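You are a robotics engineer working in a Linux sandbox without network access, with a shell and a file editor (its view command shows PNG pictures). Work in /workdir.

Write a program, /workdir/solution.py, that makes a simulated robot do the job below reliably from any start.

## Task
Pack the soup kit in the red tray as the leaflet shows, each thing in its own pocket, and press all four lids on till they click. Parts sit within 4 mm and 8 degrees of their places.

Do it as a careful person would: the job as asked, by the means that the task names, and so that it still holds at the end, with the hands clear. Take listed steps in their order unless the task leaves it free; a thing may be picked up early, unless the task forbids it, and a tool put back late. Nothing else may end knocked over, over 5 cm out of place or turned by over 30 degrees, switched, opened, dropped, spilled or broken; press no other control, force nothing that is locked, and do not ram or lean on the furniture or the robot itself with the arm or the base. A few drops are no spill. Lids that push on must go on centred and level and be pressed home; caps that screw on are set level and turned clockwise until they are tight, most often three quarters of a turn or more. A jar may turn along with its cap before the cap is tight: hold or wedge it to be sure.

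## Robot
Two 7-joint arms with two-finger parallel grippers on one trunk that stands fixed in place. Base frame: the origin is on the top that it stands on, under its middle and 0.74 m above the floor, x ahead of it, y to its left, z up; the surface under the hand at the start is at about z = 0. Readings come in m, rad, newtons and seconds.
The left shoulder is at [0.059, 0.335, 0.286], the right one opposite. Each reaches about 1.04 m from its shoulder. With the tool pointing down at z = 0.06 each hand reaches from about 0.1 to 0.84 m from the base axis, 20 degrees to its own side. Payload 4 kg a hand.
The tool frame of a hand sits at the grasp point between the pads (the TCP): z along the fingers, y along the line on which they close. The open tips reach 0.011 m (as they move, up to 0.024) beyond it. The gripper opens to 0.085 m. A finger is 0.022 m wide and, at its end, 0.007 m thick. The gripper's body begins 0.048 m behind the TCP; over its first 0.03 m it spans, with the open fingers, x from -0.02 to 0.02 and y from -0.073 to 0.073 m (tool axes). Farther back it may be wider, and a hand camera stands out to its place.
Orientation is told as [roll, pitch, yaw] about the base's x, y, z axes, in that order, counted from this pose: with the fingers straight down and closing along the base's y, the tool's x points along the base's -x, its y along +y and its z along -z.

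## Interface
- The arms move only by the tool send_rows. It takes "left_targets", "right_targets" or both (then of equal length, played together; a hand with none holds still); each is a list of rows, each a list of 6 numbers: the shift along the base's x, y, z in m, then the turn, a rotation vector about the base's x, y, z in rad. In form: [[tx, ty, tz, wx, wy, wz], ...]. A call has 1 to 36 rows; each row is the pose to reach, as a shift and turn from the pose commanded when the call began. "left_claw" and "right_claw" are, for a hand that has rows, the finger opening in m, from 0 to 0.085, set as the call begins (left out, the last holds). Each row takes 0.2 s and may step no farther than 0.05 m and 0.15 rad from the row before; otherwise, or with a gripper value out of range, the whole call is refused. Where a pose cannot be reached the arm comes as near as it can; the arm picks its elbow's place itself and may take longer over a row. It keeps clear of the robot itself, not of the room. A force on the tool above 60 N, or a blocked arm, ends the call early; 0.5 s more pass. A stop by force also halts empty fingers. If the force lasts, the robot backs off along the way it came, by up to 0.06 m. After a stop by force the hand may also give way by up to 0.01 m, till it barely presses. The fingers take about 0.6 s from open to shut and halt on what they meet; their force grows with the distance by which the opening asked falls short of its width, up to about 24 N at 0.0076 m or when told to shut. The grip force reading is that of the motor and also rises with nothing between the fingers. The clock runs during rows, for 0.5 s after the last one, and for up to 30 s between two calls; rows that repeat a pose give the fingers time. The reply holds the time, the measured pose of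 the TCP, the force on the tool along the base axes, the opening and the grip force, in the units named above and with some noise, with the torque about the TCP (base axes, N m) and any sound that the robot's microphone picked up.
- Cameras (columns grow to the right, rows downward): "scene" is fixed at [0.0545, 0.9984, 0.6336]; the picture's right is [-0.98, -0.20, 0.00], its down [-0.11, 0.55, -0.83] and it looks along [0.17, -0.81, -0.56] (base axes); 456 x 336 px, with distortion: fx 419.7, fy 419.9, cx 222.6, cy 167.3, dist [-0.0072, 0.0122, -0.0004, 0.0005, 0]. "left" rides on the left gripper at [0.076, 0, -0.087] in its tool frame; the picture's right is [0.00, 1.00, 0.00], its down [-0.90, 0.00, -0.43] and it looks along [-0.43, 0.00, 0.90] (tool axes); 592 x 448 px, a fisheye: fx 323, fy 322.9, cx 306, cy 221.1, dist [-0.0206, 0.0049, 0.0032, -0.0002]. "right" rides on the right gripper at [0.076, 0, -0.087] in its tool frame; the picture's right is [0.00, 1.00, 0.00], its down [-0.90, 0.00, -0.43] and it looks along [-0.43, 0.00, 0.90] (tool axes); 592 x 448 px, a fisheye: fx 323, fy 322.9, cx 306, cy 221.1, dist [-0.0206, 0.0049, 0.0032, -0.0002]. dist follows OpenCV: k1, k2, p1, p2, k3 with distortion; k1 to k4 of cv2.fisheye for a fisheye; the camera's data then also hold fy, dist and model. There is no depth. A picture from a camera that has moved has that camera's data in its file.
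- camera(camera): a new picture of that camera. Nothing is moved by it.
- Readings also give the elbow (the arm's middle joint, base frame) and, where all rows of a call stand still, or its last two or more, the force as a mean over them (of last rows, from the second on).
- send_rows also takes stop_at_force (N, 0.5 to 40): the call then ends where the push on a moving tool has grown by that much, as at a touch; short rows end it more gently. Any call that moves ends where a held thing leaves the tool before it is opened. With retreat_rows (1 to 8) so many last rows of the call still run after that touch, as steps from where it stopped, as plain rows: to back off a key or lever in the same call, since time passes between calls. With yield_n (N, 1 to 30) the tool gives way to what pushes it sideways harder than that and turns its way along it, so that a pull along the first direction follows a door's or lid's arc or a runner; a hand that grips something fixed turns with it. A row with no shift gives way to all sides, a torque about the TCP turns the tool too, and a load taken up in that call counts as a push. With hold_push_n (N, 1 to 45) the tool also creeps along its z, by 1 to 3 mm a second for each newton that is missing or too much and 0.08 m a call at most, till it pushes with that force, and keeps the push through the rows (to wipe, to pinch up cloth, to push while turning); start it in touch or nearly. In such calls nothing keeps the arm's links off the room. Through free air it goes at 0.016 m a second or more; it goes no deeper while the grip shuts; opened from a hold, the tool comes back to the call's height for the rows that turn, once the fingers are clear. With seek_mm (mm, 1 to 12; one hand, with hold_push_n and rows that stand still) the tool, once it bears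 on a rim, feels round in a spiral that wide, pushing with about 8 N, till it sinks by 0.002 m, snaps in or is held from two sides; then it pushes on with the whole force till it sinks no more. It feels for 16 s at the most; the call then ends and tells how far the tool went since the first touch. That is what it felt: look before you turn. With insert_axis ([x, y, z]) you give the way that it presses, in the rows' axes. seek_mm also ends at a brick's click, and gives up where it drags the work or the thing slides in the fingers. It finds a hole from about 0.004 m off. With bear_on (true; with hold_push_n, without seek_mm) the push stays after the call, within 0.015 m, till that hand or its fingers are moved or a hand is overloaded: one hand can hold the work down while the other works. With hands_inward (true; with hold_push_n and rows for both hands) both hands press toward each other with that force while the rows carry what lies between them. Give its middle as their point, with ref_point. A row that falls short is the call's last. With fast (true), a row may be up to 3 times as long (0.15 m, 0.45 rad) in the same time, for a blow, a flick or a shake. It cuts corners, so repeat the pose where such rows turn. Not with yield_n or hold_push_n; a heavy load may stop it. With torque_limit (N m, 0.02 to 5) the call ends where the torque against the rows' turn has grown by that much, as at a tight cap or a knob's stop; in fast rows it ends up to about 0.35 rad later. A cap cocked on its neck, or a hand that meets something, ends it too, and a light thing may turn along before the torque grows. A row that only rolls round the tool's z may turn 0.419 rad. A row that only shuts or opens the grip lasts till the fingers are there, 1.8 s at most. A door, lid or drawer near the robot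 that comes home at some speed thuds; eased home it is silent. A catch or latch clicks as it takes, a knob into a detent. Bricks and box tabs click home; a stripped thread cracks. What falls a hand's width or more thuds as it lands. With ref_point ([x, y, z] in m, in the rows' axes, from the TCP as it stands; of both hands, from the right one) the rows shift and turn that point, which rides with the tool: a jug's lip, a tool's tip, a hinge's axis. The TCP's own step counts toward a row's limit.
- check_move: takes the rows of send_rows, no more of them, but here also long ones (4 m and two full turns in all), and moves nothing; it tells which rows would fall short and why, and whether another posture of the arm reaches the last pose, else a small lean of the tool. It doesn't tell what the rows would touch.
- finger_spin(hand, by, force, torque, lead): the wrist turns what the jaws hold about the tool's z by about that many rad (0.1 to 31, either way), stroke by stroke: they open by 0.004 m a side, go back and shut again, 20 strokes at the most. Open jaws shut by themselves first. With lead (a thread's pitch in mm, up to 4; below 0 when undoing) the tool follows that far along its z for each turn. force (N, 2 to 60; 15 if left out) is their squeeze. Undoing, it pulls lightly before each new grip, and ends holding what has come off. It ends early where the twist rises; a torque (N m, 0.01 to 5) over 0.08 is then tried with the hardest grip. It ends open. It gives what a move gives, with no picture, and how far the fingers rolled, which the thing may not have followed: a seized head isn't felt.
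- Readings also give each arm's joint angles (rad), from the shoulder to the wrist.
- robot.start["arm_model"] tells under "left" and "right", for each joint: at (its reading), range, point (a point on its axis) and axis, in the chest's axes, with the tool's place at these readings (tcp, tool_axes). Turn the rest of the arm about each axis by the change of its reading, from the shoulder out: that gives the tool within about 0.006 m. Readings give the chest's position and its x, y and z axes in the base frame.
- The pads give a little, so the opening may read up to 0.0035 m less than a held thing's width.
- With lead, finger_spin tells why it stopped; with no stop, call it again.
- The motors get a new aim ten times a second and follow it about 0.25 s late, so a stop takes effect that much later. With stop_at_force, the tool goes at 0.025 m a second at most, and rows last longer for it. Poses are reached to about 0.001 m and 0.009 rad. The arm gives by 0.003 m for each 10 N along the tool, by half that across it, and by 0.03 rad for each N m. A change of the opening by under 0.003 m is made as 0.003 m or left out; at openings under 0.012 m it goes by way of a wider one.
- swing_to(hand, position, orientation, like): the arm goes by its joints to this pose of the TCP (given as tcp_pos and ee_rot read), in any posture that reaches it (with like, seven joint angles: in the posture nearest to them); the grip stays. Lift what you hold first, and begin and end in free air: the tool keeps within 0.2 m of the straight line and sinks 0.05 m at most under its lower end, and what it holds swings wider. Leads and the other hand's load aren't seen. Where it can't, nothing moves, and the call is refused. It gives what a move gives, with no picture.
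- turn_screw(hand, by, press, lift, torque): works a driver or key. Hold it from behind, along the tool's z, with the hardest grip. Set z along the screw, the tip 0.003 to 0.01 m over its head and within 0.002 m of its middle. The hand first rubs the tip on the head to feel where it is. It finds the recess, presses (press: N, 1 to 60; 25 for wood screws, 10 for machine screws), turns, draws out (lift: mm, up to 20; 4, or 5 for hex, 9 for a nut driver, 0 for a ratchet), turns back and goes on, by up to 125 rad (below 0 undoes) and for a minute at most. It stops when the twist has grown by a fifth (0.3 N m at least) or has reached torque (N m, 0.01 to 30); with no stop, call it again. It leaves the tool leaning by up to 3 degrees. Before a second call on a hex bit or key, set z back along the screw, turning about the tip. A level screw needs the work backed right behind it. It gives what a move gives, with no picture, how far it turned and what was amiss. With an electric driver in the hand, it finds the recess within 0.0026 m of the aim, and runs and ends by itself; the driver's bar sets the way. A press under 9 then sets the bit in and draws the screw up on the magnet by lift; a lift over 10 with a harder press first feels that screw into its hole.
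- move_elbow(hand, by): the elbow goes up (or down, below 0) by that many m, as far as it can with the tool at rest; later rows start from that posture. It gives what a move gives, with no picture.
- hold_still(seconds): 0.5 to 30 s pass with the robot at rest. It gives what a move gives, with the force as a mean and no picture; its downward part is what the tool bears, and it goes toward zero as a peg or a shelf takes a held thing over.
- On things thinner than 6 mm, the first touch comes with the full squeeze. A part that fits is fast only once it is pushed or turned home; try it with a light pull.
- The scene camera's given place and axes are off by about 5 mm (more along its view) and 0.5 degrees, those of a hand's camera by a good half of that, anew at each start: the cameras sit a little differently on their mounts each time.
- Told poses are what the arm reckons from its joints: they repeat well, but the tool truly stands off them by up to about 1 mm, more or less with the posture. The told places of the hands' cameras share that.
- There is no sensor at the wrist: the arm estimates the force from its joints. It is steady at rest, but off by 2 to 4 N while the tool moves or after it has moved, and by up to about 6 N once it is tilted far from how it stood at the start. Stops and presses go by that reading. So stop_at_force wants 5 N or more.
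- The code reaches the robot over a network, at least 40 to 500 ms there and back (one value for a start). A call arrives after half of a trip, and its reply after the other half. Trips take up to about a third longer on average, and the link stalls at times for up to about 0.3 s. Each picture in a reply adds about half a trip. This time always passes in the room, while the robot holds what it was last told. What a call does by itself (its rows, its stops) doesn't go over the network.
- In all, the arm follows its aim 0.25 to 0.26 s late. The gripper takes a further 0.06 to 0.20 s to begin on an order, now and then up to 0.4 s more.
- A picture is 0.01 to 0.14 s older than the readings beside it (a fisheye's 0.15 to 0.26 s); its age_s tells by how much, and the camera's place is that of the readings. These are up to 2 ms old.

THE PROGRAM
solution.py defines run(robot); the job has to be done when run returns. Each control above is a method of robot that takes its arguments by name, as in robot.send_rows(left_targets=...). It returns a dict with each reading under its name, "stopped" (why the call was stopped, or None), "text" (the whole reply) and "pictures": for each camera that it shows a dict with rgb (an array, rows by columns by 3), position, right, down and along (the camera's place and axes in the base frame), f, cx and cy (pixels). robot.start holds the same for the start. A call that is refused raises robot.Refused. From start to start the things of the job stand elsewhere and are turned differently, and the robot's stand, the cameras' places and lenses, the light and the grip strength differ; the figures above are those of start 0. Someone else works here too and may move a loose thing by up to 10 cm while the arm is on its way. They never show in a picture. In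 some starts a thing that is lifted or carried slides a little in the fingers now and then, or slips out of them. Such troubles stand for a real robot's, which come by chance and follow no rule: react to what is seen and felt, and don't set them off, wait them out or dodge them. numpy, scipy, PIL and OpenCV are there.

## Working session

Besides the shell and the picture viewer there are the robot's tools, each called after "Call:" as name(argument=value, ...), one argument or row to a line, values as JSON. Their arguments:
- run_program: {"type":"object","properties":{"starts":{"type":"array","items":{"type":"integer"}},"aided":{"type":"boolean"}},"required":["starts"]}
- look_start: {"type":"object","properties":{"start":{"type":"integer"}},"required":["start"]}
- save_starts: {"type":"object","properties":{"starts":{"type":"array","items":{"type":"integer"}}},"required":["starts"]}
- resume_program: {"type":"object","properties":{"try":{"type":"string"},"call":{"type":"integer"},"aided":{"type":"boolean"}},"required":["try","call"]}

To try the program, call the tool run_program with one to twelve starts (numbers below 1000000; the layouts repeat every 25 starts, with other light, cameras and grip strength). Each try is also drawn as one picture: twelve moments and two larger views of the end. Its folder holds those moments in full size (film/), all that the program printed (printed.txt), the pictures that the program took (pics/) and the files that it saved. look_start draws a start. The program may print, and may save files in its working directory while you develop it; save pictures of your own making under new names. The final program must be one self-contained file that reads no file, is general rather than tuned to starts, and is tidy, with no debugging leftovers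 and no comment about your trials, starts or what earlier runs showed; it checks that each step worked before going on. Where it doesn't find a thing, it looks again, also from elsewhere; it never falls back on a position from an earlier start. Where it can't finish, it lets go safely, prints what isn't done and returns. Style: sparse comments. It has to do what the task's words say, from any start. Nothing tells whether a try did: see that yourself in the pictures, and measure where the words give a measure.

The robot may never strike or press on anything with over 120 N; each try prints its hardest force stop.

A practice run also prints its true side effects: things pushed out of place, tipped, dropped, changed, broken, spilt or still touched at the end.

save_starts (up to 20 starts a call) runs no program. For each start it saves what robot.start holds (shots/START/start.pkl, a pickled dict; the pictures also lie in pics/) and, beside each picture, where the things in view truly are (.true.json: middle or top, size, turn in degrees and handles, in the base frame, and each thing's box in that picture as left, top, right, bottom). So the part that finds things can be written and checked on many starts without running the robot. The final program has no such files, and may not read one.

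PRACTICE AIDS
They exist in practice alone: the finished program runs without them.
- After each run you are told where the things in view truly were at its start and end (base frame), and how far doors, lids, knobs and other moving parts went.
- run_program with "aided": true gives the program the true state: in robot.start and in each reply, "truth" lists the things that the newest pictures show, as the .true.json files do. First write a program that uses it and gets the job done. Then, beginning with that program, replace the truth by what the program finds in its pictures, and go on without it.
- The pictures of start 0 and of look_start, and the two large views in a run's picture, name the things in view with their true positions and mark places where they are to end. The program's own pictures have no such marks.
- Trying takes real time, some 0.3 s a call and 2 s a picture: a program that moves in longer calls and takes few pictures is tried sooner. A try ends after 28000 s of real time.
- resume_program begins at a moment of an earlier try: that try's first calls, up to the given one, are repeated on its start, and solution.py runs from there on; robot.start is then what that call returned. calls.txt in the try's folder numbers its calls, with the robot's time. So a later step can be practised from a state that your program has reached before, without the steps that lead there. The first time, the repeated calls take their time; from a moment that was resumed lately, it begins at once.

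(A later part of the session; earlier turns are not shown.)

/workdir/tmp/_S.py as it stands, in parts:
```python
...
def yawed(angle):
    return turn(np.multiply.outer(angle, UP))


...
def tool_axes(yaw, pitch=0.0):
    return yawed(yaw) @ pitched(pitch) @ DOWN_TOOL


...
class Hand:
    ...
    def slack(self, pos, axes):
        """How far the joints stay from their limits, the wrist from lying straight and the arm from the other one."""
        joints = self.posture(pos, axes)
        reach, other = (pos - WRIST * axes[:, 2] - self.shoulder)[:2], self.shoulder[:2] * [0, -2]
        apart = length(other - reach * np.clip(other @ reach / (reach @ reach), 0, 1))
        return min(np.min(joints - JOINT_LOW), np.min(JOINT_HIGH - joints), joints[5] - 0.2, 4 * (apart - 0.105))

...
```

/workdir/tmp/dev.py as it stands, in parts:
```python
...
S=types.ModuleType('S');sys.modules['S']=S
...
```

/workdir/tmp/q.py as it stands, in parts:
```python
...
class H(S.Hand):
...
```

```bash
cd /workdir/tmp; cat > b4.py <<'E'
from q import *
ys=np.arange(0.2,0.48,0.04)
for pitch,off in ((0,0.04),(-0.08,0.03),(-0.15,0.02)):
    print(pitch,off,'  y',' '.join('%5d'%(y*100) for y in ys))
    for x in np.arange(0.26,0.47,0.03):
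        print('x %.2f     '%x,' '.join('%2d/%2d'%tuple(sum(H(n).slack(np.array([x,y,0.023])+a@[off,0,-0.01],a)>0.04 for a in S.yawed(S.SPINS)@S.tool_axes(0,pitch)) for n in ('left','right')) for y in ys))
E
python3 b4.py
```

```text
0 0.04   y    20    24    28    32    36    40    44
x 0.26       0/23  0/23  0/23  0/23  0/12  0/ 4  0/ 0
x 0.29       7/23  0/23  0/23  0/19  0/10  0/ 0  4/ 0
x 0.32      13/23 10/23  7/23  6/16  6/ 9  9/ 0 12/ 0
x 0.35      18/23 15/23 14/23 13/13 13/ 7 15/ 0 16/ 0
x 0.38      24/23 23/23 20/20 19/11 20/ 3 22/ 0 23/ 0
x 0.41      23/23 23/23 24/16 23/ 8 23/ 0 23/ 0 23/ 0
x 0.44      23/23 23/22 24/12 23/ 4 23/ 0 23/ 0 23/ 0
-0.08 0.03   y    20    24    28    32    36    40    44
x 0.26       8/23  5/23  0/23  0/18  0/12  3/ 6  7/ 0
x 0.29      11/24  9/24  8/23  7/16  8/10  9/ 4 10/ 0
x 0.32      13/23 12/23 11/24 11/16 10/ 9 11/ 2 12/ 0
x 0.35      16/23 14/23 14/19 13/13 13/ 8 13/ 0 14/ 0
x 0.38      18/23 17/23 16/16 15/11 16/ 5 16/ 0 17/ 0
x 0.41      20/23 19/23 18/14 18/ 9 18/ 3 19/ 0 20/ 0
x 0.44      23/23 23/17 22/12 21/ 6 22/ 0 23/ 0 23/ 0
-0.15 0.02   y    20    24    28    32    36    40    44
x 0.26      10/24  8/23  5/23  3/16  4/12  6/ 7  9/ 0
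x 0.29      13/24 11/24 10/23  9/15 10/10 11/ 6 12/ 0
x 0.32      14/23 13/23 13/20 12/14 12/ 9 13/ 5 14/ 0
x 0.35      16/23 15/23 14/17 14/12 14/ 9 15/ 4 15/ 0
x 0.38      16/23 17/23 16/15 15/11 16/ 7 16/ 0 16/ 0
x 0.41      18/23 17/18 18/14 17/ 9 17/ 5 17/ 0 18/ 0
x 0.44      20/23 19/16 18/12 19/ 8 19/ 2 19/ 0 19/ 0
```

```bash
cd /workdir; wc -l src/*; cat src/a_base.py src/b_hand.py
```

```text
  313 src/a_base.py
  129 src/b_hand.py
  202 src/c_things.py
  285 src/d_world.py
  192 src/e_plan.py
  452 src/f_job.py
 1573 total
"""Packs the soup kit into the red tray in the leaflet's order and presses the four lids on."""
from dataclasses import dataclass, replace
from functools import lru_cache
from itertools import product

import cv2
import numpy as np
from scipy.ndimage import binary_fill_holes, distance_transform_edt, map_coordinates, maximum_filter
from scipy.optimize import least_squares
from scipy.spatial.transform import Rotation

PI = np.pi
UP = np.array([0.0, 0.0, 1.0])
DOWN_TOOL = np.diag([-1.0, 1.0, -1.0])


def turn(vector):
    return Rotation.from_rotvec(vector).as_matrix()


def yawed(angle):
    return turn(np.multiply.outer(angle, UP))


def pitched(angle):
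    return turn(np.multiply.outer(angle, [0.0, 1.0, 0.0]))


def tool_axes(yaw, pitch=0.0):
    return yawed(yaw) @ pitched(pitch) @ DOWN_TOOL


def dot(a, b):
    return np.einsum("...i,...i", a, b)


def length(v):
    return np.sqrt(dot(v, v))


def unit(v):
    return v / (length(v)[..., None] + 1e-12)


def wrap(angle, period=2 * PI):
    return (angle + period / 2) % period - period / 2


def heading(axes):
    return np.arctan2(axes[..., 1, 0], axes[..., 0, 0])


def depth_in(points, middle, yaw, half):
    """How far points lie inside a level rectangle."""
    x, y, c, s = points[..., 0] - middle[0], points[..., 1] - middle[1], np.cos(yaw), np.sin(yaw)
    return np.minimum(half[0] - abs(c * x + s * y), half[1] - abs(c * y - s * x))


def ring(count):
    a = np.arange(count) * 2 * PI / count
    return np.c_[np.cos(a), np.sin(a), np.zeros(count)]


# ---------------------------------------------------------------- the gripper

CAMERA_AT = np.array([0.076, 0.0, -0.087])


def tip_reach(opening):
    return min(0.024, np.sqrt(0.05715 ** 2 - (opening / 2 - 0.0049) ** 2) - 0.032)


def box_points(lo, hi, step):
    axes = [np.linspace(a, b, int(np.ceil((b - a) / step)) + 1) for a, b in zip(lo, hi)]
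    p = np.stack(np.meshgrid(*axes), -1).reshape(-1, 3)
    return p[(np.isclose(p, lo) | np.isclose(p, hi)).any(1)]


@lru_cache(None)
def finger_parts(opening_mm):
    """Surface points of the fingers' parts, in the tool frame."""
    half, tip = opening_mm / 2000, tip_reach(opening_mm / 1000)

    def link(a, b):
        ends = np.linspace([0, *a], [0, *b], 7)
        return (ends[:, None] + box_points([-0.019, -0.006, -0.006], [0.019, 0.006, 0.006], 0.013)).reshape(-1, 3)

    parts = [box_points([-0.011, half, tip - 0.038], [0.011, half + 0.0075, tip], 0.0045),
             box_points([-0.0075, half + 0.0075, tip - 0.042], [0.0075, half + 0.014, tip - 0.006], 0.004),
             link((half + 0.007, tip - 0.046), (0.013, -0.078)),
             link((half + 0.026, tip - 0.052), (0.060 + half * 0.15, tip - 0.099))]
    return parts + [p * [1, -1, 1] for p in parts]


@lru_cache(None)
def fingers(*openings):
    return np.vstack([part for opening in openings for part in finger_parts(round(opening * 1000))])


PALM = box_points([-0.02, -0.04, -0.095], [0.02, 0.04, -0.048], 0.014)
BODY = np.vstack([PALM,
                  box_points([-0.057, -0.026, -0.116], [-0.03, 0.026, -0.074], 0.014),
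                  box_points([0.06, -0.022, -0.115], [0.1, 0.022, -0.078], 0.014),
                  box_points([0.04, -0.046, -0.162], [0.09, 0.046, -0.138], 0.024),
                  *[ring(16) * 0.042 - UP * z for z in np.arange(0.095, 0.36, 0.035)]])


# ---------------------------------------------------------------- pictures


MAT_COLOUR = np.array([85.0, 120.0, 96.0])
SLOPE_UNIT = 1 / 8192
OPPONENTS = np.array([[1 / 3, 1, 0.5], [1 / 3, -1, 0.5], [1 / 3, 0, -1]], np.float32)


def sample(image, uv):
    flat = uv.reshape(-1, 2).astype(np.float32)
    rows = np.resize(flat, (-(-len(flat) // 1024), 1024, 2))
    out = cv2.remap(image, rows, None, cv2.INTER_LINEAR).reshape(-1, *image.shape[2:])
    return out[:len(flat)].reshape(uv.shape[:-1] + image.shape[2:]).astype(np.float32)


def tones(rgb):
    """Brightness, red against green and yellow against blue, on a log scale."""
    return np.log(rgb + 25) @ OPPONENTS


class View:
    """A hand camera's picture, white-balanced on the mat, with the fingers masked out."""

    def __init__(self, picture, hand, tray):
        self.hand, self.tray = hand, tray
        self.told_pos = np.array(picture["position"], float)
        self.told_axes = Rotation.from_matrix([picture[k] for k in ("right", "down", "along")]).as_matrix()
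        self.focal = np.array([picture["f"], picture["fy"]])
        self.centre = np.array([picture["cx"], picture["cy"]])
        self.dist = np.r_[np.array(picture["dist"])[3::-1], 1.0]
        self.mount(hand.mount)

        rgb = cv2.GaussianBlur(picture["rgb"].astype(np.float32), (0, 0), 0.8)
        r, g, b = np.moveaxis(rgb, 2, 0)
        mat = rgb[(g > 1.3 * r) & (g > 1.12 * b) & (b > 0.85 * r) & (g > 45)]
        if len(mat) > 15000:
            hand.gain = MAT_COLOUR / np.median(mat, 0)
        rgb *= hand.gain
        self.rgb = cv2.convertScaleAbs(rgb)
        soft = cv2.GaussianBlur(rgb, (0, 0), 0.6) @ OPPONENTS * np.float32([1, 2.5, 2.5])
        light = cv2.GaussianBlur(soft[..., 0], (0, 0), 8)[..., None] + 25
        self.slope = [np.int16(cv2.Sobel(soft, cv2.CV_32F, *d, scale=1 / 8) / light / SLOPE_UNIT) for d in ((1, 0), (0, 1))]

        hidden = np.zeros(rgb.shape[:2], np.uint8)
        for part in finger_parts(round(hand.opening * 1000)) + [PALM]:
            uv = self.project(hand.pos + part @ hand.axes.T)
            cv2.fillConvexPoly(hidden, cv2.convexHull(uv.astype(np.int32)), 1)
        v, u = np.indices(hidden.shape)
        hidden[np.hypot(u - self.centre[0], v - self.centre[1]) > 325] = 1
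        hidden[[0, -1]] = hidden[:, [0, -1]] = 1
        self.free = 1 - cv2.dilate(hidden, np.ones((7, 7)))

    def mount(self, error):
        self.pos = self.told_pos + error[:3] @ self.told_axes
        self.axes = turn(error[3:6]) @ self.told_axes

    def project(self, points):
        q = (points - self.pos) @ self.axes.T
        r = np.sqrt(q[..., 0] ** 2 + q[..., 1] ** 2) + 1e-9
        angle = np.arctan2(r, q[..., 2])
        return q[..., :2] * (angle * np.polyval(self.dist, angle ** 2) / r)[..., None] * self.focal + self.centre

    def across(self, points, tangents):
        """Pixels of edge points, and the edges' normals in the picture."""
        uv = self.project(points)
        t = unit(self.project(points + 0.0005 * tangents) - uv)
        return uv, np.stack([-t[..., 1], t[..., 0]], -1)

    def sees(self, points, uv):
        """Which points are in the picture and hidden neither by the fingers nor by the tray's walls."""
        free = sample(self.free, uv) > 0
        if self.tray is None:
            return free
        ray = self.pos - points
        at_rim = points + ray * np.maximum((RIM - points[..., 2:]) / ray[..., 2:], 0)
        inside = depth_in(np.array([points, at_rim]), self.tray[:2], self.tray[2], TRAY_HALF) > 0
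        return free & (inside[0] == inside[1])

    def colours(self, points):
        uv = self.project(points)
        return sample(self.rgb, uv), self.sees(points, uv)


def steepness(view, points):
    ray = view.pos - points
    return (ray[..., 2] ** 2 / dot(ray, ray)) ** 5 / ray[..., 2] ** 2


class Grid:
    """A level raster over the work area."""

    def __init__(self, lo, hi, step):
        self.lo, self.step = np.array(lo, float), step
        self.xy = np.stack(np.meshgrid(*[np.arange(a, b, step) for a, b in zip(lo, hi)], indexing="ij"), -1)

    def at(self, z):
        return np.dstack([self.xy, np.broadcast_to(z, self.xy.shape[:2])])

    def mosaic(self, views, z):
        """Mean colours at height z, steep near views counting most, and where any view reaches."""
        points = self.at(z)
        total, weight = np.zeros(points.shape), np.zeros(points.shape[:2])
        for view in views:
            rgb, free = view.colours(points)
            w = free * steepness(view, points)
            total += rgb * w[..., None]
            weight += w
        return (total / (weight[..., None] + 1e-9)).astype(np.float32), weight > 0.1

    def patches(self, mask):
        count, labels = cv2.connectedComponents(mask.astype(np.uint8))
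        return [self.xy[labels == k] for k in range(1, count)]


AREA = Grid((0.02, -0.54), (0.72, 0.8), 0.002)


def rectangle(xy):
    """Middle, heading of the short side, and (short, long) size of the smallest rectangle round points."""
    middle, size, degrees = cv2.minAreaRect((xy * 1000).astype(np.float32))
    yaw = np.radians(degrees) + (PI / 2 if size[0] > size[1] else 0)
    return np.array(middle) / 1000, wrap(yaw, PI), np.sort(size) / 1000


def disc(size):
    return cv2.getStructuringElement(cv2.MORPH_ELLIPSE, (size, size))


def opened(mask, size):
    return cv2.morphologyEx(mask.astype(np.uint8), cv2.MORPH_OPEN, disc(size))


def closed(mask, size):
    return cv2.morphologyEx(mask.astype(np.uint8), cv2.MORPH_CLOSE, disc(size))


# ---------------------------------------------------------------- the tray

MAT_TOP = 0.010
FLOOR, POCKET_TOP, RIM = MAT_TOP + 0.003, MAT_TOP + 0.011, MAT_TOP + 0.041
TRAY_HALF = np.array([0.085, 0.110])
WALL = 0.002


def placed(local, pose):
    return local @ yawed(pose[2]).T + [pose[0], pose[1], 0.0]


def tray_outline(view, pose, span):
    """Finds the rim's outer edge near where pose puts it: (tray points, pixels, normals, share found)."""
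    eye = (view.pos - [pose[0], pose[1], 0]) @ yawed(pose[2])
    local, tangents = [], []
    for out in ring(4).round():
        along = np.cross(UP, out)
        reach, extent = abs(out[:2]) @ TRAY_HALF, abs(along[:2]) @ TRAY_HALF - 0.008
        if eye @ out < reach - 0.02:  # a wall seen edge-on is too thin to measure
            local.append(out * reach + UP * RIM + np.linspace(-extent, extent, 50)[:, None] * along)
            tangents.append(np.tile(along, (50, 1)))
    local, tangents = np.vstack(local), np.vstack(tangents) @ yawed(pose[2]).T
    uv, normal = view.across(placed(local, pose), tangents)
    steps = np.arange(-span, span + 0.1, 0.25)
    line = uv[:, None] + steps[:, None] * normal[:, None]
    rgb = sample(view.rgb, line)
    profile = rgb @ [1, -1.6, 0]
    fall = profile[:, :-4] - profile[:, 4:]
    peak = fall.argmax(1)
    w = np.clip(fall - fall.max(1, keepdims=True) / 2, 0, None) * (abs(np.arange(fall.shape[1]) - peak[:, None]) < 12)
    offset = w @ steps[2:-2] / (w.sum(1) + 1e-9)
    free = sample(view.free, line).all(1)
    found = free & (rgb[:, 0, 0] > rgb[:, 0, 1] + 6) & (profile[:, -1] < np.minimum(profile[:, 0] - 35, -30))
    return local[found], (uv + offset[:, None] * normal)[found], normal[found], found.sum() / max(free.sum(), 40)


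def fit_tray(views, pose, calibrate=False):
    """Refines the tray's pose, and with calibrate the mount of the views' camera. None if it isn't there."""
    hand = views[0].hand
    start = np.r_[pose, hand.mount]
    x, free = start.copy(), len(start) if calibrate else 3

    def misses(head):
        full = np.r_[head, x[free:]]
        out = [(full - start)[:3] * 60, full[3:9] * 100, full[9:] * 10]
        for view, (local, uv, normal, _) in zip(views, outlines):
            if calibrate:
                view.mount(full[3:])
            out.append(((view.project(placed(local, full[:3])) - uv) * normal).sum(1) + full[9])
        return np.concatenate(out)

    for span in (22, 12, 6, 5):
        outlines = [tray_outline(view, x[:3], span) for view in views]
        x[:free] = least_squares(misses, x[:free], loss="soft_l1", f_scale=0.3, x_scale=0.001).x
    if max(o[3] for o in outlines) < 0.5 or np.median(abs(misses(x[:free])[10:])) > 1.2:
        return None
    hand.mount = x[3:]
    return x[:3]


def find_tray(views):
    rgb, seen = AREA.mosaic(views, RIM - 0.015)
    best, pose = 0.82, None
    for xy in AREA.patches(opened(binary_fill_holes(closed(seen & (rgb[..., 0] > 1.9 * rgb[..., 1]), 5)), 9)):
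        middle, yaw, size = rectangle(xy)
        filled = len(xy) * AREA.step ** 2 / size.prod()
        if (abs(size - 2 * TRAY_HALF) < 0.035).all() and filled > best:
            best, pose = filled, np.r_[middle, yaw]
    return pose
# ---------------------------------------------------------------- the arms

SHOULDER = np.array([0.06, 0.33, 0.2858])
UPPER_ARM, FOREARM, WRIST = 0.4208, 0.3143, 0.3095
JOINT_LOW = np.array([-3.05, -2.19, -3.05, 0.26, -3.05, -2.04, -3.05])
JOINT_HIGH = np.array([3.05, 2.19, 3.05, 2.49, 3.05, 2.04, 3.05])


class Trouble(Exception):
    """A step did not go as planned."""


class Hand:
    def __init__(self, robot, name):
        self.robot, self.name, self.side = robot, name, 1 if name == "left" else -1
        self.shoulder = SHOULDER * [1, self.side, 1]
        self.mount, self.gain = np.zeros(7), np.ones(3)
        self.clicked = False
        self.read(robot.start)

    def read(self, reply):
        keys = "tcp_pos", "ee_rot", "force", "joint angles", "opening", "finger_force"
        self.pos, rpy, self.force, self.joints, self.opening, self.pinch = (np.array(reply[f"{self.name}_{key}"]) for key in keys)
        self.axes = Rotation.from_euler("xyz", rpy).as_matrix() @ DOWN_TOOL
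        self.clicked |= "snap" in reply["text"]
        return reply

    def posture(self, pos, axes):
        """Joint angles with the elbow up."""
        wrist = pos - WRIST * axes[:, 2] - self.shoulder
        azimuth = np.arctan2(wrist[1], wrist[0])
        bend = np.arccos(np.clip((wrist @ wrist - UPPER_ARM ** 2 - FOREARM ** 2) / (2 * UPPER_ARM * FOREARM), -1, 1))
        lean = (np.arctan2(np.hypot(*wrist[:2]), wrist[2])
                - np.arctan2(FOREARM * np.sin(bend), UPPER_ARM + FOREARM * np.cos(bend)))
        a, b, c = Rotation.from_matrix((yawed(azimuth) @ pitched(lean + bend)).T @ axes @ yawed(PI)).as_euler("ZYZ")
        if abs(a) > PI / 2:
            a, b, c = wrap(a + PI), -b, wrap(c + PI)
        return np.array([-self.side * azimuth, lean, 0, bend, self.side * a, b, self.side * c])

    def slack(self, pos, axes):
        """How far the joints stay from their limits, the wrist from lying straight and the arm from the other one."""
        joints = self.posture(pos, axes)
        reach, other = (pos - WRIST * axes[:, 2] - self.shoulder)[:2], self.shoulder[:2] * [0, -2]
        apart = length(other - reach * np.clip(other @ reach / (reach @ reach), 0, 1))
        return min(np.min(joints - JOINT_LOW), np.min(JOINT_HIGH - joints), joints[5] - 0.2, 4 * (apart - 0.105))

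    def way(self, start, end, step, turn_step=0.11):
        """Poses from start to end, turning the way round that the wrist's range allows."""
        ends = []
        for pos, axes in (start, end):
            side = np.cross(-UP, axes[:, 2])
            lean = unit(side) * np.arctan2(length(side), -axes[2, 2])
            joints = self.posture(pos, axes)
            rough = -self.side * (joints[0] + joints[6]) - PI
            ends.append(np.r_[pos, lean, rough + wrap(heading(turn(-lean) @ axes @ DOWN_TOOL) - rough)])
        d = ends[1] - ends[0]
        x = np.linspace(*ends, int(2 + max(length(d[:3]) / step, (length(d[3:6]) + abs(d[6])) / turn_step)))[1:]
        return x[:, :3], turn(x[:, 3:6]) @ yawed(x[:, 6]) @ DOWN_TOOL

    def send(self, rows, claw=None, **options):
        """Plays rows and tells whether a touch ended them."""
        options[f"{self.name}_targets"] = rows.tolist()
        if claw is not None:
            options[f"{self.name}_claw"] = float(claw)
        stopped = self.read(self.robot.send_rows(**options))["stopped"]
        if stopped and rows.any() and "as much as was asked" not in stopped:
            raise Trouble(stopped)
        return bool(stopped)

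    def move(self, pos, axes=None, step=0.025, **options):
        """Goes to a pose and tells whether it got through without a touch."""
        end = pos, self.axes if axes is None else axes
        for _ in range(8):
            places, turns = self.way((self.pos, self.axes), end, step)
            rows = np.c_[places[:24] - self.pos, Rotation.from_matrix(turns[:24] @ self.axes.T).as_rotvec()]
            touched = self.send(np.vstack([rows, rows[-1]]), **options)
            if touched or len(places) <= 24:
                break
        return not touched

    def glide(self, pos, axes):
        """Goes straight there by the shortest turn, whichever way the tool points."""
        whole = np.r_[pos - self.pos, Rotation.from_matrix(axes @ self.axes.T).as_rotvec()]
        self.send(np.linspace(0, whole, 24))

    def settle(self, pos, axes, tolerance=0.0005):
        for _ in range(6):
            if length((self.pos - pos) * [1, 1, 0.4]) < tolerance and abs(heading(self.axes @ axes.T)) < 0.005:
                break
            self.move(pos, axes, step=0.005)

    def lower(self, pos, axes, step=0.002):
        """Feels its way to pos and tells whether it got there. A stop only counts when it repeats."""
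        for attempt in range(6):
            before = self.pos
            if self.move(pos, axes, step, stop_at_force=6) or attempt and length(self.pos - before) < 0.001:
                break
        return self.pos[2] - pos[2] < 0.0015

    def pause(self):
        self.send(np.zeros((1, 6)))

    def grip(self, opening):
        self.send(np.zeros((5, 6)), claw=opening)

    def clasp(self, force, narrowest):
        """Shuts by the smallest steps that the gripper makes, till the pads press with this force."""
        for step in (0.0022, 0.0026, 0.0028, 0.0028):
            self.grip(self.opening - step)
            readings = [self.pinch]
            for _ in range(2):
                self.pause()
                readings.append(self.pinch)
            self.pinch = np.mean(readings)
            if self.pinch > force or self.opening < narrowest:
                break

    def swing(self, pos, axes):
        orientation = Rotation.from_matrix(axes @ DOWN_TOOL).as_euler("xyz").tolist()
        self.read(self.robot.swing_to(hand=self.name, position=pos.tolist(), orientation=orientation,
                                      like=self.posture(pos, axes).tolist()))

    def raise_elbow(self):
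        if abs(self.joints[2]) > 0.3:
            self.read(self.robot.move_elbow(hand=self.name, by=0.2))

    def look(self, tray=None):
        self.pause()
        return View(self.robot.camera(camera=self.name)["pictures"][self.name], self, tray)
```

```bash
cd /workdir; cat src/c_things.py
```

```text
# ---------------------------------------------------------------- the things


@dataclass(eq=False)
class Kind:
    """Half sizes, the inset of rounded edges and the depths past the middle that the fingertips may reach are in mm.

    Colours are tones of the top's middle and of the rest. The profile lists width and height from the top down, as
    shares of the half sizes. Stretch is how much longer than wide a ball is; rests are the tilts at which a thing lies
    when it doesn't stand on its foot.
    """
    name: str
    form: str
    half: tuple
    middle: tuple = None
    skin: tuple = None
    depths: tuple = (5, 3.5, 2)
    profile: tuple = ((1, 1), (1, -1))
    soft: bool = False
    inset: float = 0.0
    stretch: float = 0.0

    def __post_init__(self):
        self.half = np.array(self.half) / 1000
        self.width = 2 * self.half[1]
        corners = np.array([[1, 1, 0], [-1, 1, 0], [-1, -1, 0], [1, -1, 0]]) if self.form == "box" else ring(28)
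        levels = [(corners * width + UP * height) * self.half for width, height in self.profile]
        top, foot = levels[0], levels[-1]
        onward = np.roll(top, -1, 0) - top
        up = np.tile(UP, (len(top), 1))
        faces = [up] + [unit(np.cross(a - b, -onward)) for a, b in zip(levels, levels[1:])] + [-up]
        count = 1 if self.form != "box" else 7 if self.width < 0.1 else 30
        lines = [(level, np.roll(level, -1, 0) - level, a, b, count) for level, a, b in zip(levels, faces, faces[1:])]
        lines += [(b, a - b, side, np.roll(side, 1, 0), int(length(a - b)[0] / 0.006))
                  for a, b, side in zip(levels, levels[1:], faces[1:])]
        edges = [(start + run * (k + 0.5) / count, unit(run), a, b)
                 for start, run, a, b, count in lines for k in range(count)]
        self.points, self.tangents, self.face_a, self.face_b = map(np.vstack, zip(*edges))
        self.corners = np.vstack(levels)
        self.rests = np.radians([44, 76, 108, 143]) if self.form == "ball" else np.arccos(-faces[1][:1, 2])
        self.visible = self.points * (1 - self.inset / 1000 / self.half)
        rim = top * [0.95, 0.95, 1] if self.form == "round" else top * [0.7, 0.7, 1]
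        sides = np.vstack([(top + levels[1] + onward) / 2, rim]), np.vstack([faces[1], up])
        patches = [(top * [0.45, 0.45, 0.9], up, self.middle), (*sides, self.skin), (foot * [0.5, 0.5, 1], -up, self.skin)]
        self.patches = [patch for patch in patches if patch[2]]


def pot(name, filling, wall):
    return Kind(name, "round", (20.5, 20.5, 13), filling, wall, depths=(3, 0, -3), profile=((1, 1), (0.85, -1)))


CREAM, FRIED = (5.25, 0.04, 0.1), (5.07, 0.26, 0.66)
BLACK_BALL = Kind("black ball", "ball", (14, 14, 13), (4.5, 0.01, 0.04))
WHITE_BALL = Kind("white ball", "ball", (14.2, 14.2, 13), CREAM)
LIME = Kind("lime", "ball", (13.3, 13.3, 13), (4.62, -0.32, 0.52))
EGG = Kind("egg", "ball", (11.6, 11.6, 11.5), (4.59, 0.28, 0.37), stretch=0.04)
TOFU = Kind("tofu", "box", (15, 15, 12), FRIED, FRIED, depths=(2, -1, -4), soft=True, inset=1.1)
DUMPLING = Kind("dumpling", "round", (15, 15, 14), (5.15, 0.12, 0.2), (5.0, 0.09, 0.54), depths=(5, 2, -1),
                profile=((1, 0.9), (0.95, -0.67), (0.69, -1)), soft=True)
WHITE_POT = pot("white pot", (4.64, 0.79, 0.58), (5.15, 0.03, 0.03))
YELLOW_POT = pot("yellow pot", (4.62, 0.34, 0.57), (4.88, 0.13, 0.6))
BLUE_POT = pot("blue pot", CREAM, (4.87, -0.22, -0.3))
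POT_LID = Kind("pot lid", "round", (23, 23, 4.5), depths=(2.8, 1.5, 0, -2.5, -5))
HANDLE = Kind("tray lid", "box", (35, 11, 10.5), (5.3, 0, 0), depths=(6.5,), inset=1.1)
LEAFLET = Kind("leaflet", "box", (150, 210, 1))
MAT = Kind("mat", "box", (158, 358.5, 0.1))


@dataclass(eq=False)
class Thing:
    kind: Kind
    pos: np.ndarray
    axes: np.ndarray
    score: float = 0.0

    @property
    def tilt(self):
        return np.arccos(np.clip(self.axes[2, 2], -1, 1))


def outline(kind, pos, axes, eye):
    """Edge points, tangents and weights of a thing at many poses, as seen from the eye."""
    if kind.form == "ball":
        ray = unit(pos - eye)[:, None]
        a = unit(np.cross(ray, [0.6, 0.8, 0.0]))
        b = np.cross(ray, a)
        c, s = ring(40).T[:2, :, None]
        return pos[:, None] + kind.half[0] * (a * c + b * s), b * c - a * s, np.ones((len(pos), 40))
    to_eye = (eye - pos)[:, None] @ axes - kind.points
    a, b = (dot(to_eye, face) > 0 for face in (kind.face_a, kind.face_b))
    crease = dot(kind.face_a, kind.face_b) < 0.45
    weight = (a != b) + 0.6 * ((a == b) & crease & (a | (kind is POT_LID)))
    turned = axes.transpose(0, 2, 1)
    return pos[:, None] + kind.visible @ turned, kind.tangents @ turned, weight


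def edge_match(kind, pos, axes, views):
    """How well the pictures' edges follow the outline, from 0 to 1, for many poses."""
    total, count = np.zeros(len(pos)), 1e-6
    for view in views:
        points, tangents, weight = outline(kind, pos, axes, view.pos)
        used = weight > 0
        uv, normal = view.across(points[used], tangents[used])
        du, dv = (sample(slope, uv) * SLOPE_UNIT for slope in view.slope)
        across = length(du * normal[:, :1] + dv * normal[:, 1:])
        along = length(dv * normal[:, :1] - du * normal[:, 1:])
        strength = np.zeros(weight.shape)
        strength[used] = (across - along) / (across + (0.015 if kind in (POT_LID, WHITE_BALL) else 0.03))
        weight[used] *= view.sees(points[used], uv)
        total, count = total + (strength * weight).sum(1), count + weight.sum(1)
    return total / np.maximum(count, 15 * len(views))


def fit(thing, views, spread, frame=np.eye(3), rest=None, rounds=9):
    """Searches round the thing's pose; spread is in mm and degrees along the frame's axes."""
    random = np.random.default_rng(0)
    sigma = np.array(spread) * np.repeat([0.001, PI / 180], 3)
    mean, cov = np.zeros(6), np.diag(sigma ** 2)

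    def poses(x):
        pos, axes = thing.pos + x[:, :3] @ frame.T, turn(x[:, 3:] @ frame.T) @ thing.axes
        if rest:
            pos[:, 2] = rest(thing.kind, pos, axes) + x[:, 2]
        return pos, axes

    for _ in range(rounds):
        x = random.multivariate_normal(mean, cov, 24 * np.count_nonzero(sigma) + 8)
        x[0] = mean
        score = edge_match(thing.kind, *poses(x), views) - 0.002 * ((x / (sigma + 1e-6)) ** 2).sum(1)
        best = x[np.argsort(-score)[:len(x) // 8]]
        mean, cov = best.mean(0), 0.25 * cov + 0.9 * np.cov(best.T)
    pos, axes = poses(mean[None])
    return Thing(thing.kind, pos[0], axes[0], edge_match(thing.kind, pos, axes, views)[0])


def colour_miss(thing, views, over=np.max):
    """How far the colours seen are from the kind's own, from 0 to 1. Faces that look sideways may lie in the shade."""
    kind, misses = thing.kind, []
    for points, normals, colour in kind.patches:
        normals, squares = normals @ thing.axes.T, []
        for view in views:
            if kind.form == "ball":
                at, facing, shade = thing.pos + ring(8) * kind.half * 0.55, True, 0.0
            else:
                at, facing = thing.pos + points @ thing.axes.T, normals @ unit(view.pos - thing.pos) > 0.35
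                shade = np.minimum(1 - normals[:, 2:], 1)
            rgb, free = view.colours(at)
            miss = (tones(rgb) - colour) / ([0.45, 0.13, 0.16] + shade * np.array([0.6, 0.02, 0.06]))
            squares += list(dot(miss, miss)[free & facing])
        if len(squares) > 3:
            misses.append(1 - 6 / (np.median(squares) + 6))
    return over(misses) if misses else 0.3 * bool(kind.patches)


CIRCLE = ring(72) + UP
FOOT = np.radians(25)
RIPPLE = 0.00025


def fit_circle(radii, clear):
    """Shift and radius of the circle that follows most of the clear radii, and how badly it does."""
    weight = clear * np.ones(radii.shape)
    for _ in range(6):
        normal = np.einsum("...i,ia,ib->...ab", weight + 1e-6, CIRCLE, CIRCLE)
        circle = np.linalg.solve(normal, (weight * radii @ CIRCLE)[..., None])[..., 0]
        misses = 1 + ((radii - circle @ CIRCLE.T) / RIPPLE) ** 2
        weight = clear / misses
    return circle, np.log(misses) @ clear


def ball_outline(ball, view):
    """Directions all round a ball's outline, its radius in each, and which of them are clear of glare."""
    ray = unit(ball.pos - view.pos)
    plane = np.array([unit(np.cross(ray, UP)), unit(np.cross(ray, np.cross(ray, UP)))])
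    pos, out, steps = ball.pos, CIRCLE[:, :2] @ plane, ball.kind.half[0] + np.arange(-30, 26) / 10000
    for _ in range(3):
        rgb = view.colours(pos + steps[:, None] * out[:, None])[0]
        rgb = (np.roll(rgb, 1, 0) + 2 * rgb + np.roll(rgb, -1, 0)) / 4
        change = length((rgb[:, 6:] - rgb[:, :-6]) @ OPPONENTS * [0.25, 1, 1])
        near = abs(np.arange(change.shape[1]) - change.argmax(1)[:, None]) < 10
        weight = near * np.maximum(change - 0.6 * change.max(1, keepdims=True), 1e-9)
        radii = weight @ steps[3:-3] / weight.sum(1)
        white = rgb.min(2)
        clear = ~maximum_filter(white[:, 10:35].max(1) > 1.3 * np.percentile(white[:, -1], 75), 11, mode="wrap")
        pos = pos + fit_circle(radii, clear)[0][:2] @ plane
    return out, radii, clear


def stance(ball, views):
    """The axes of a ball, from the notch that its flat foot leaves in the outlines unless it stands on it."""
    kind, radius = ball.kind, ball.kind.half[0]
    frames = np.vstack([[np.eye(3)]] + [yawed(np.arange(72) * PI / 36) @ pitched(tilt) for tilt in kind.rests])
    feet, costs = -frames[:, :, 2], 0
    for view in views:
        out, radii, clear = ball_outline(ball, view)
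        back, along = view.pos - ball.pos, feet @ out.T
        facing = np.arcsin(feet @ unit(back))[:, None]
        off = np.minimum(abs(facing - radius / length(back)), FOOT - 1e-3)
        share = np.arccos(np.clip(along / np.cos(facing), -1, 1)) / np.arccos(np.cos(FOOT) / np.cos(off))
        notch = (1 - np.cos(FOOT - off)) * np.maximum(1 - share ** 2, 0)
        costs = costs + fit_circle(radii - radius * (kind.stretch * along ** 2 - notch), clear)[1]
    return frames[costs.argmin() if costs.min() < costs[0] - 10 else 0]
```

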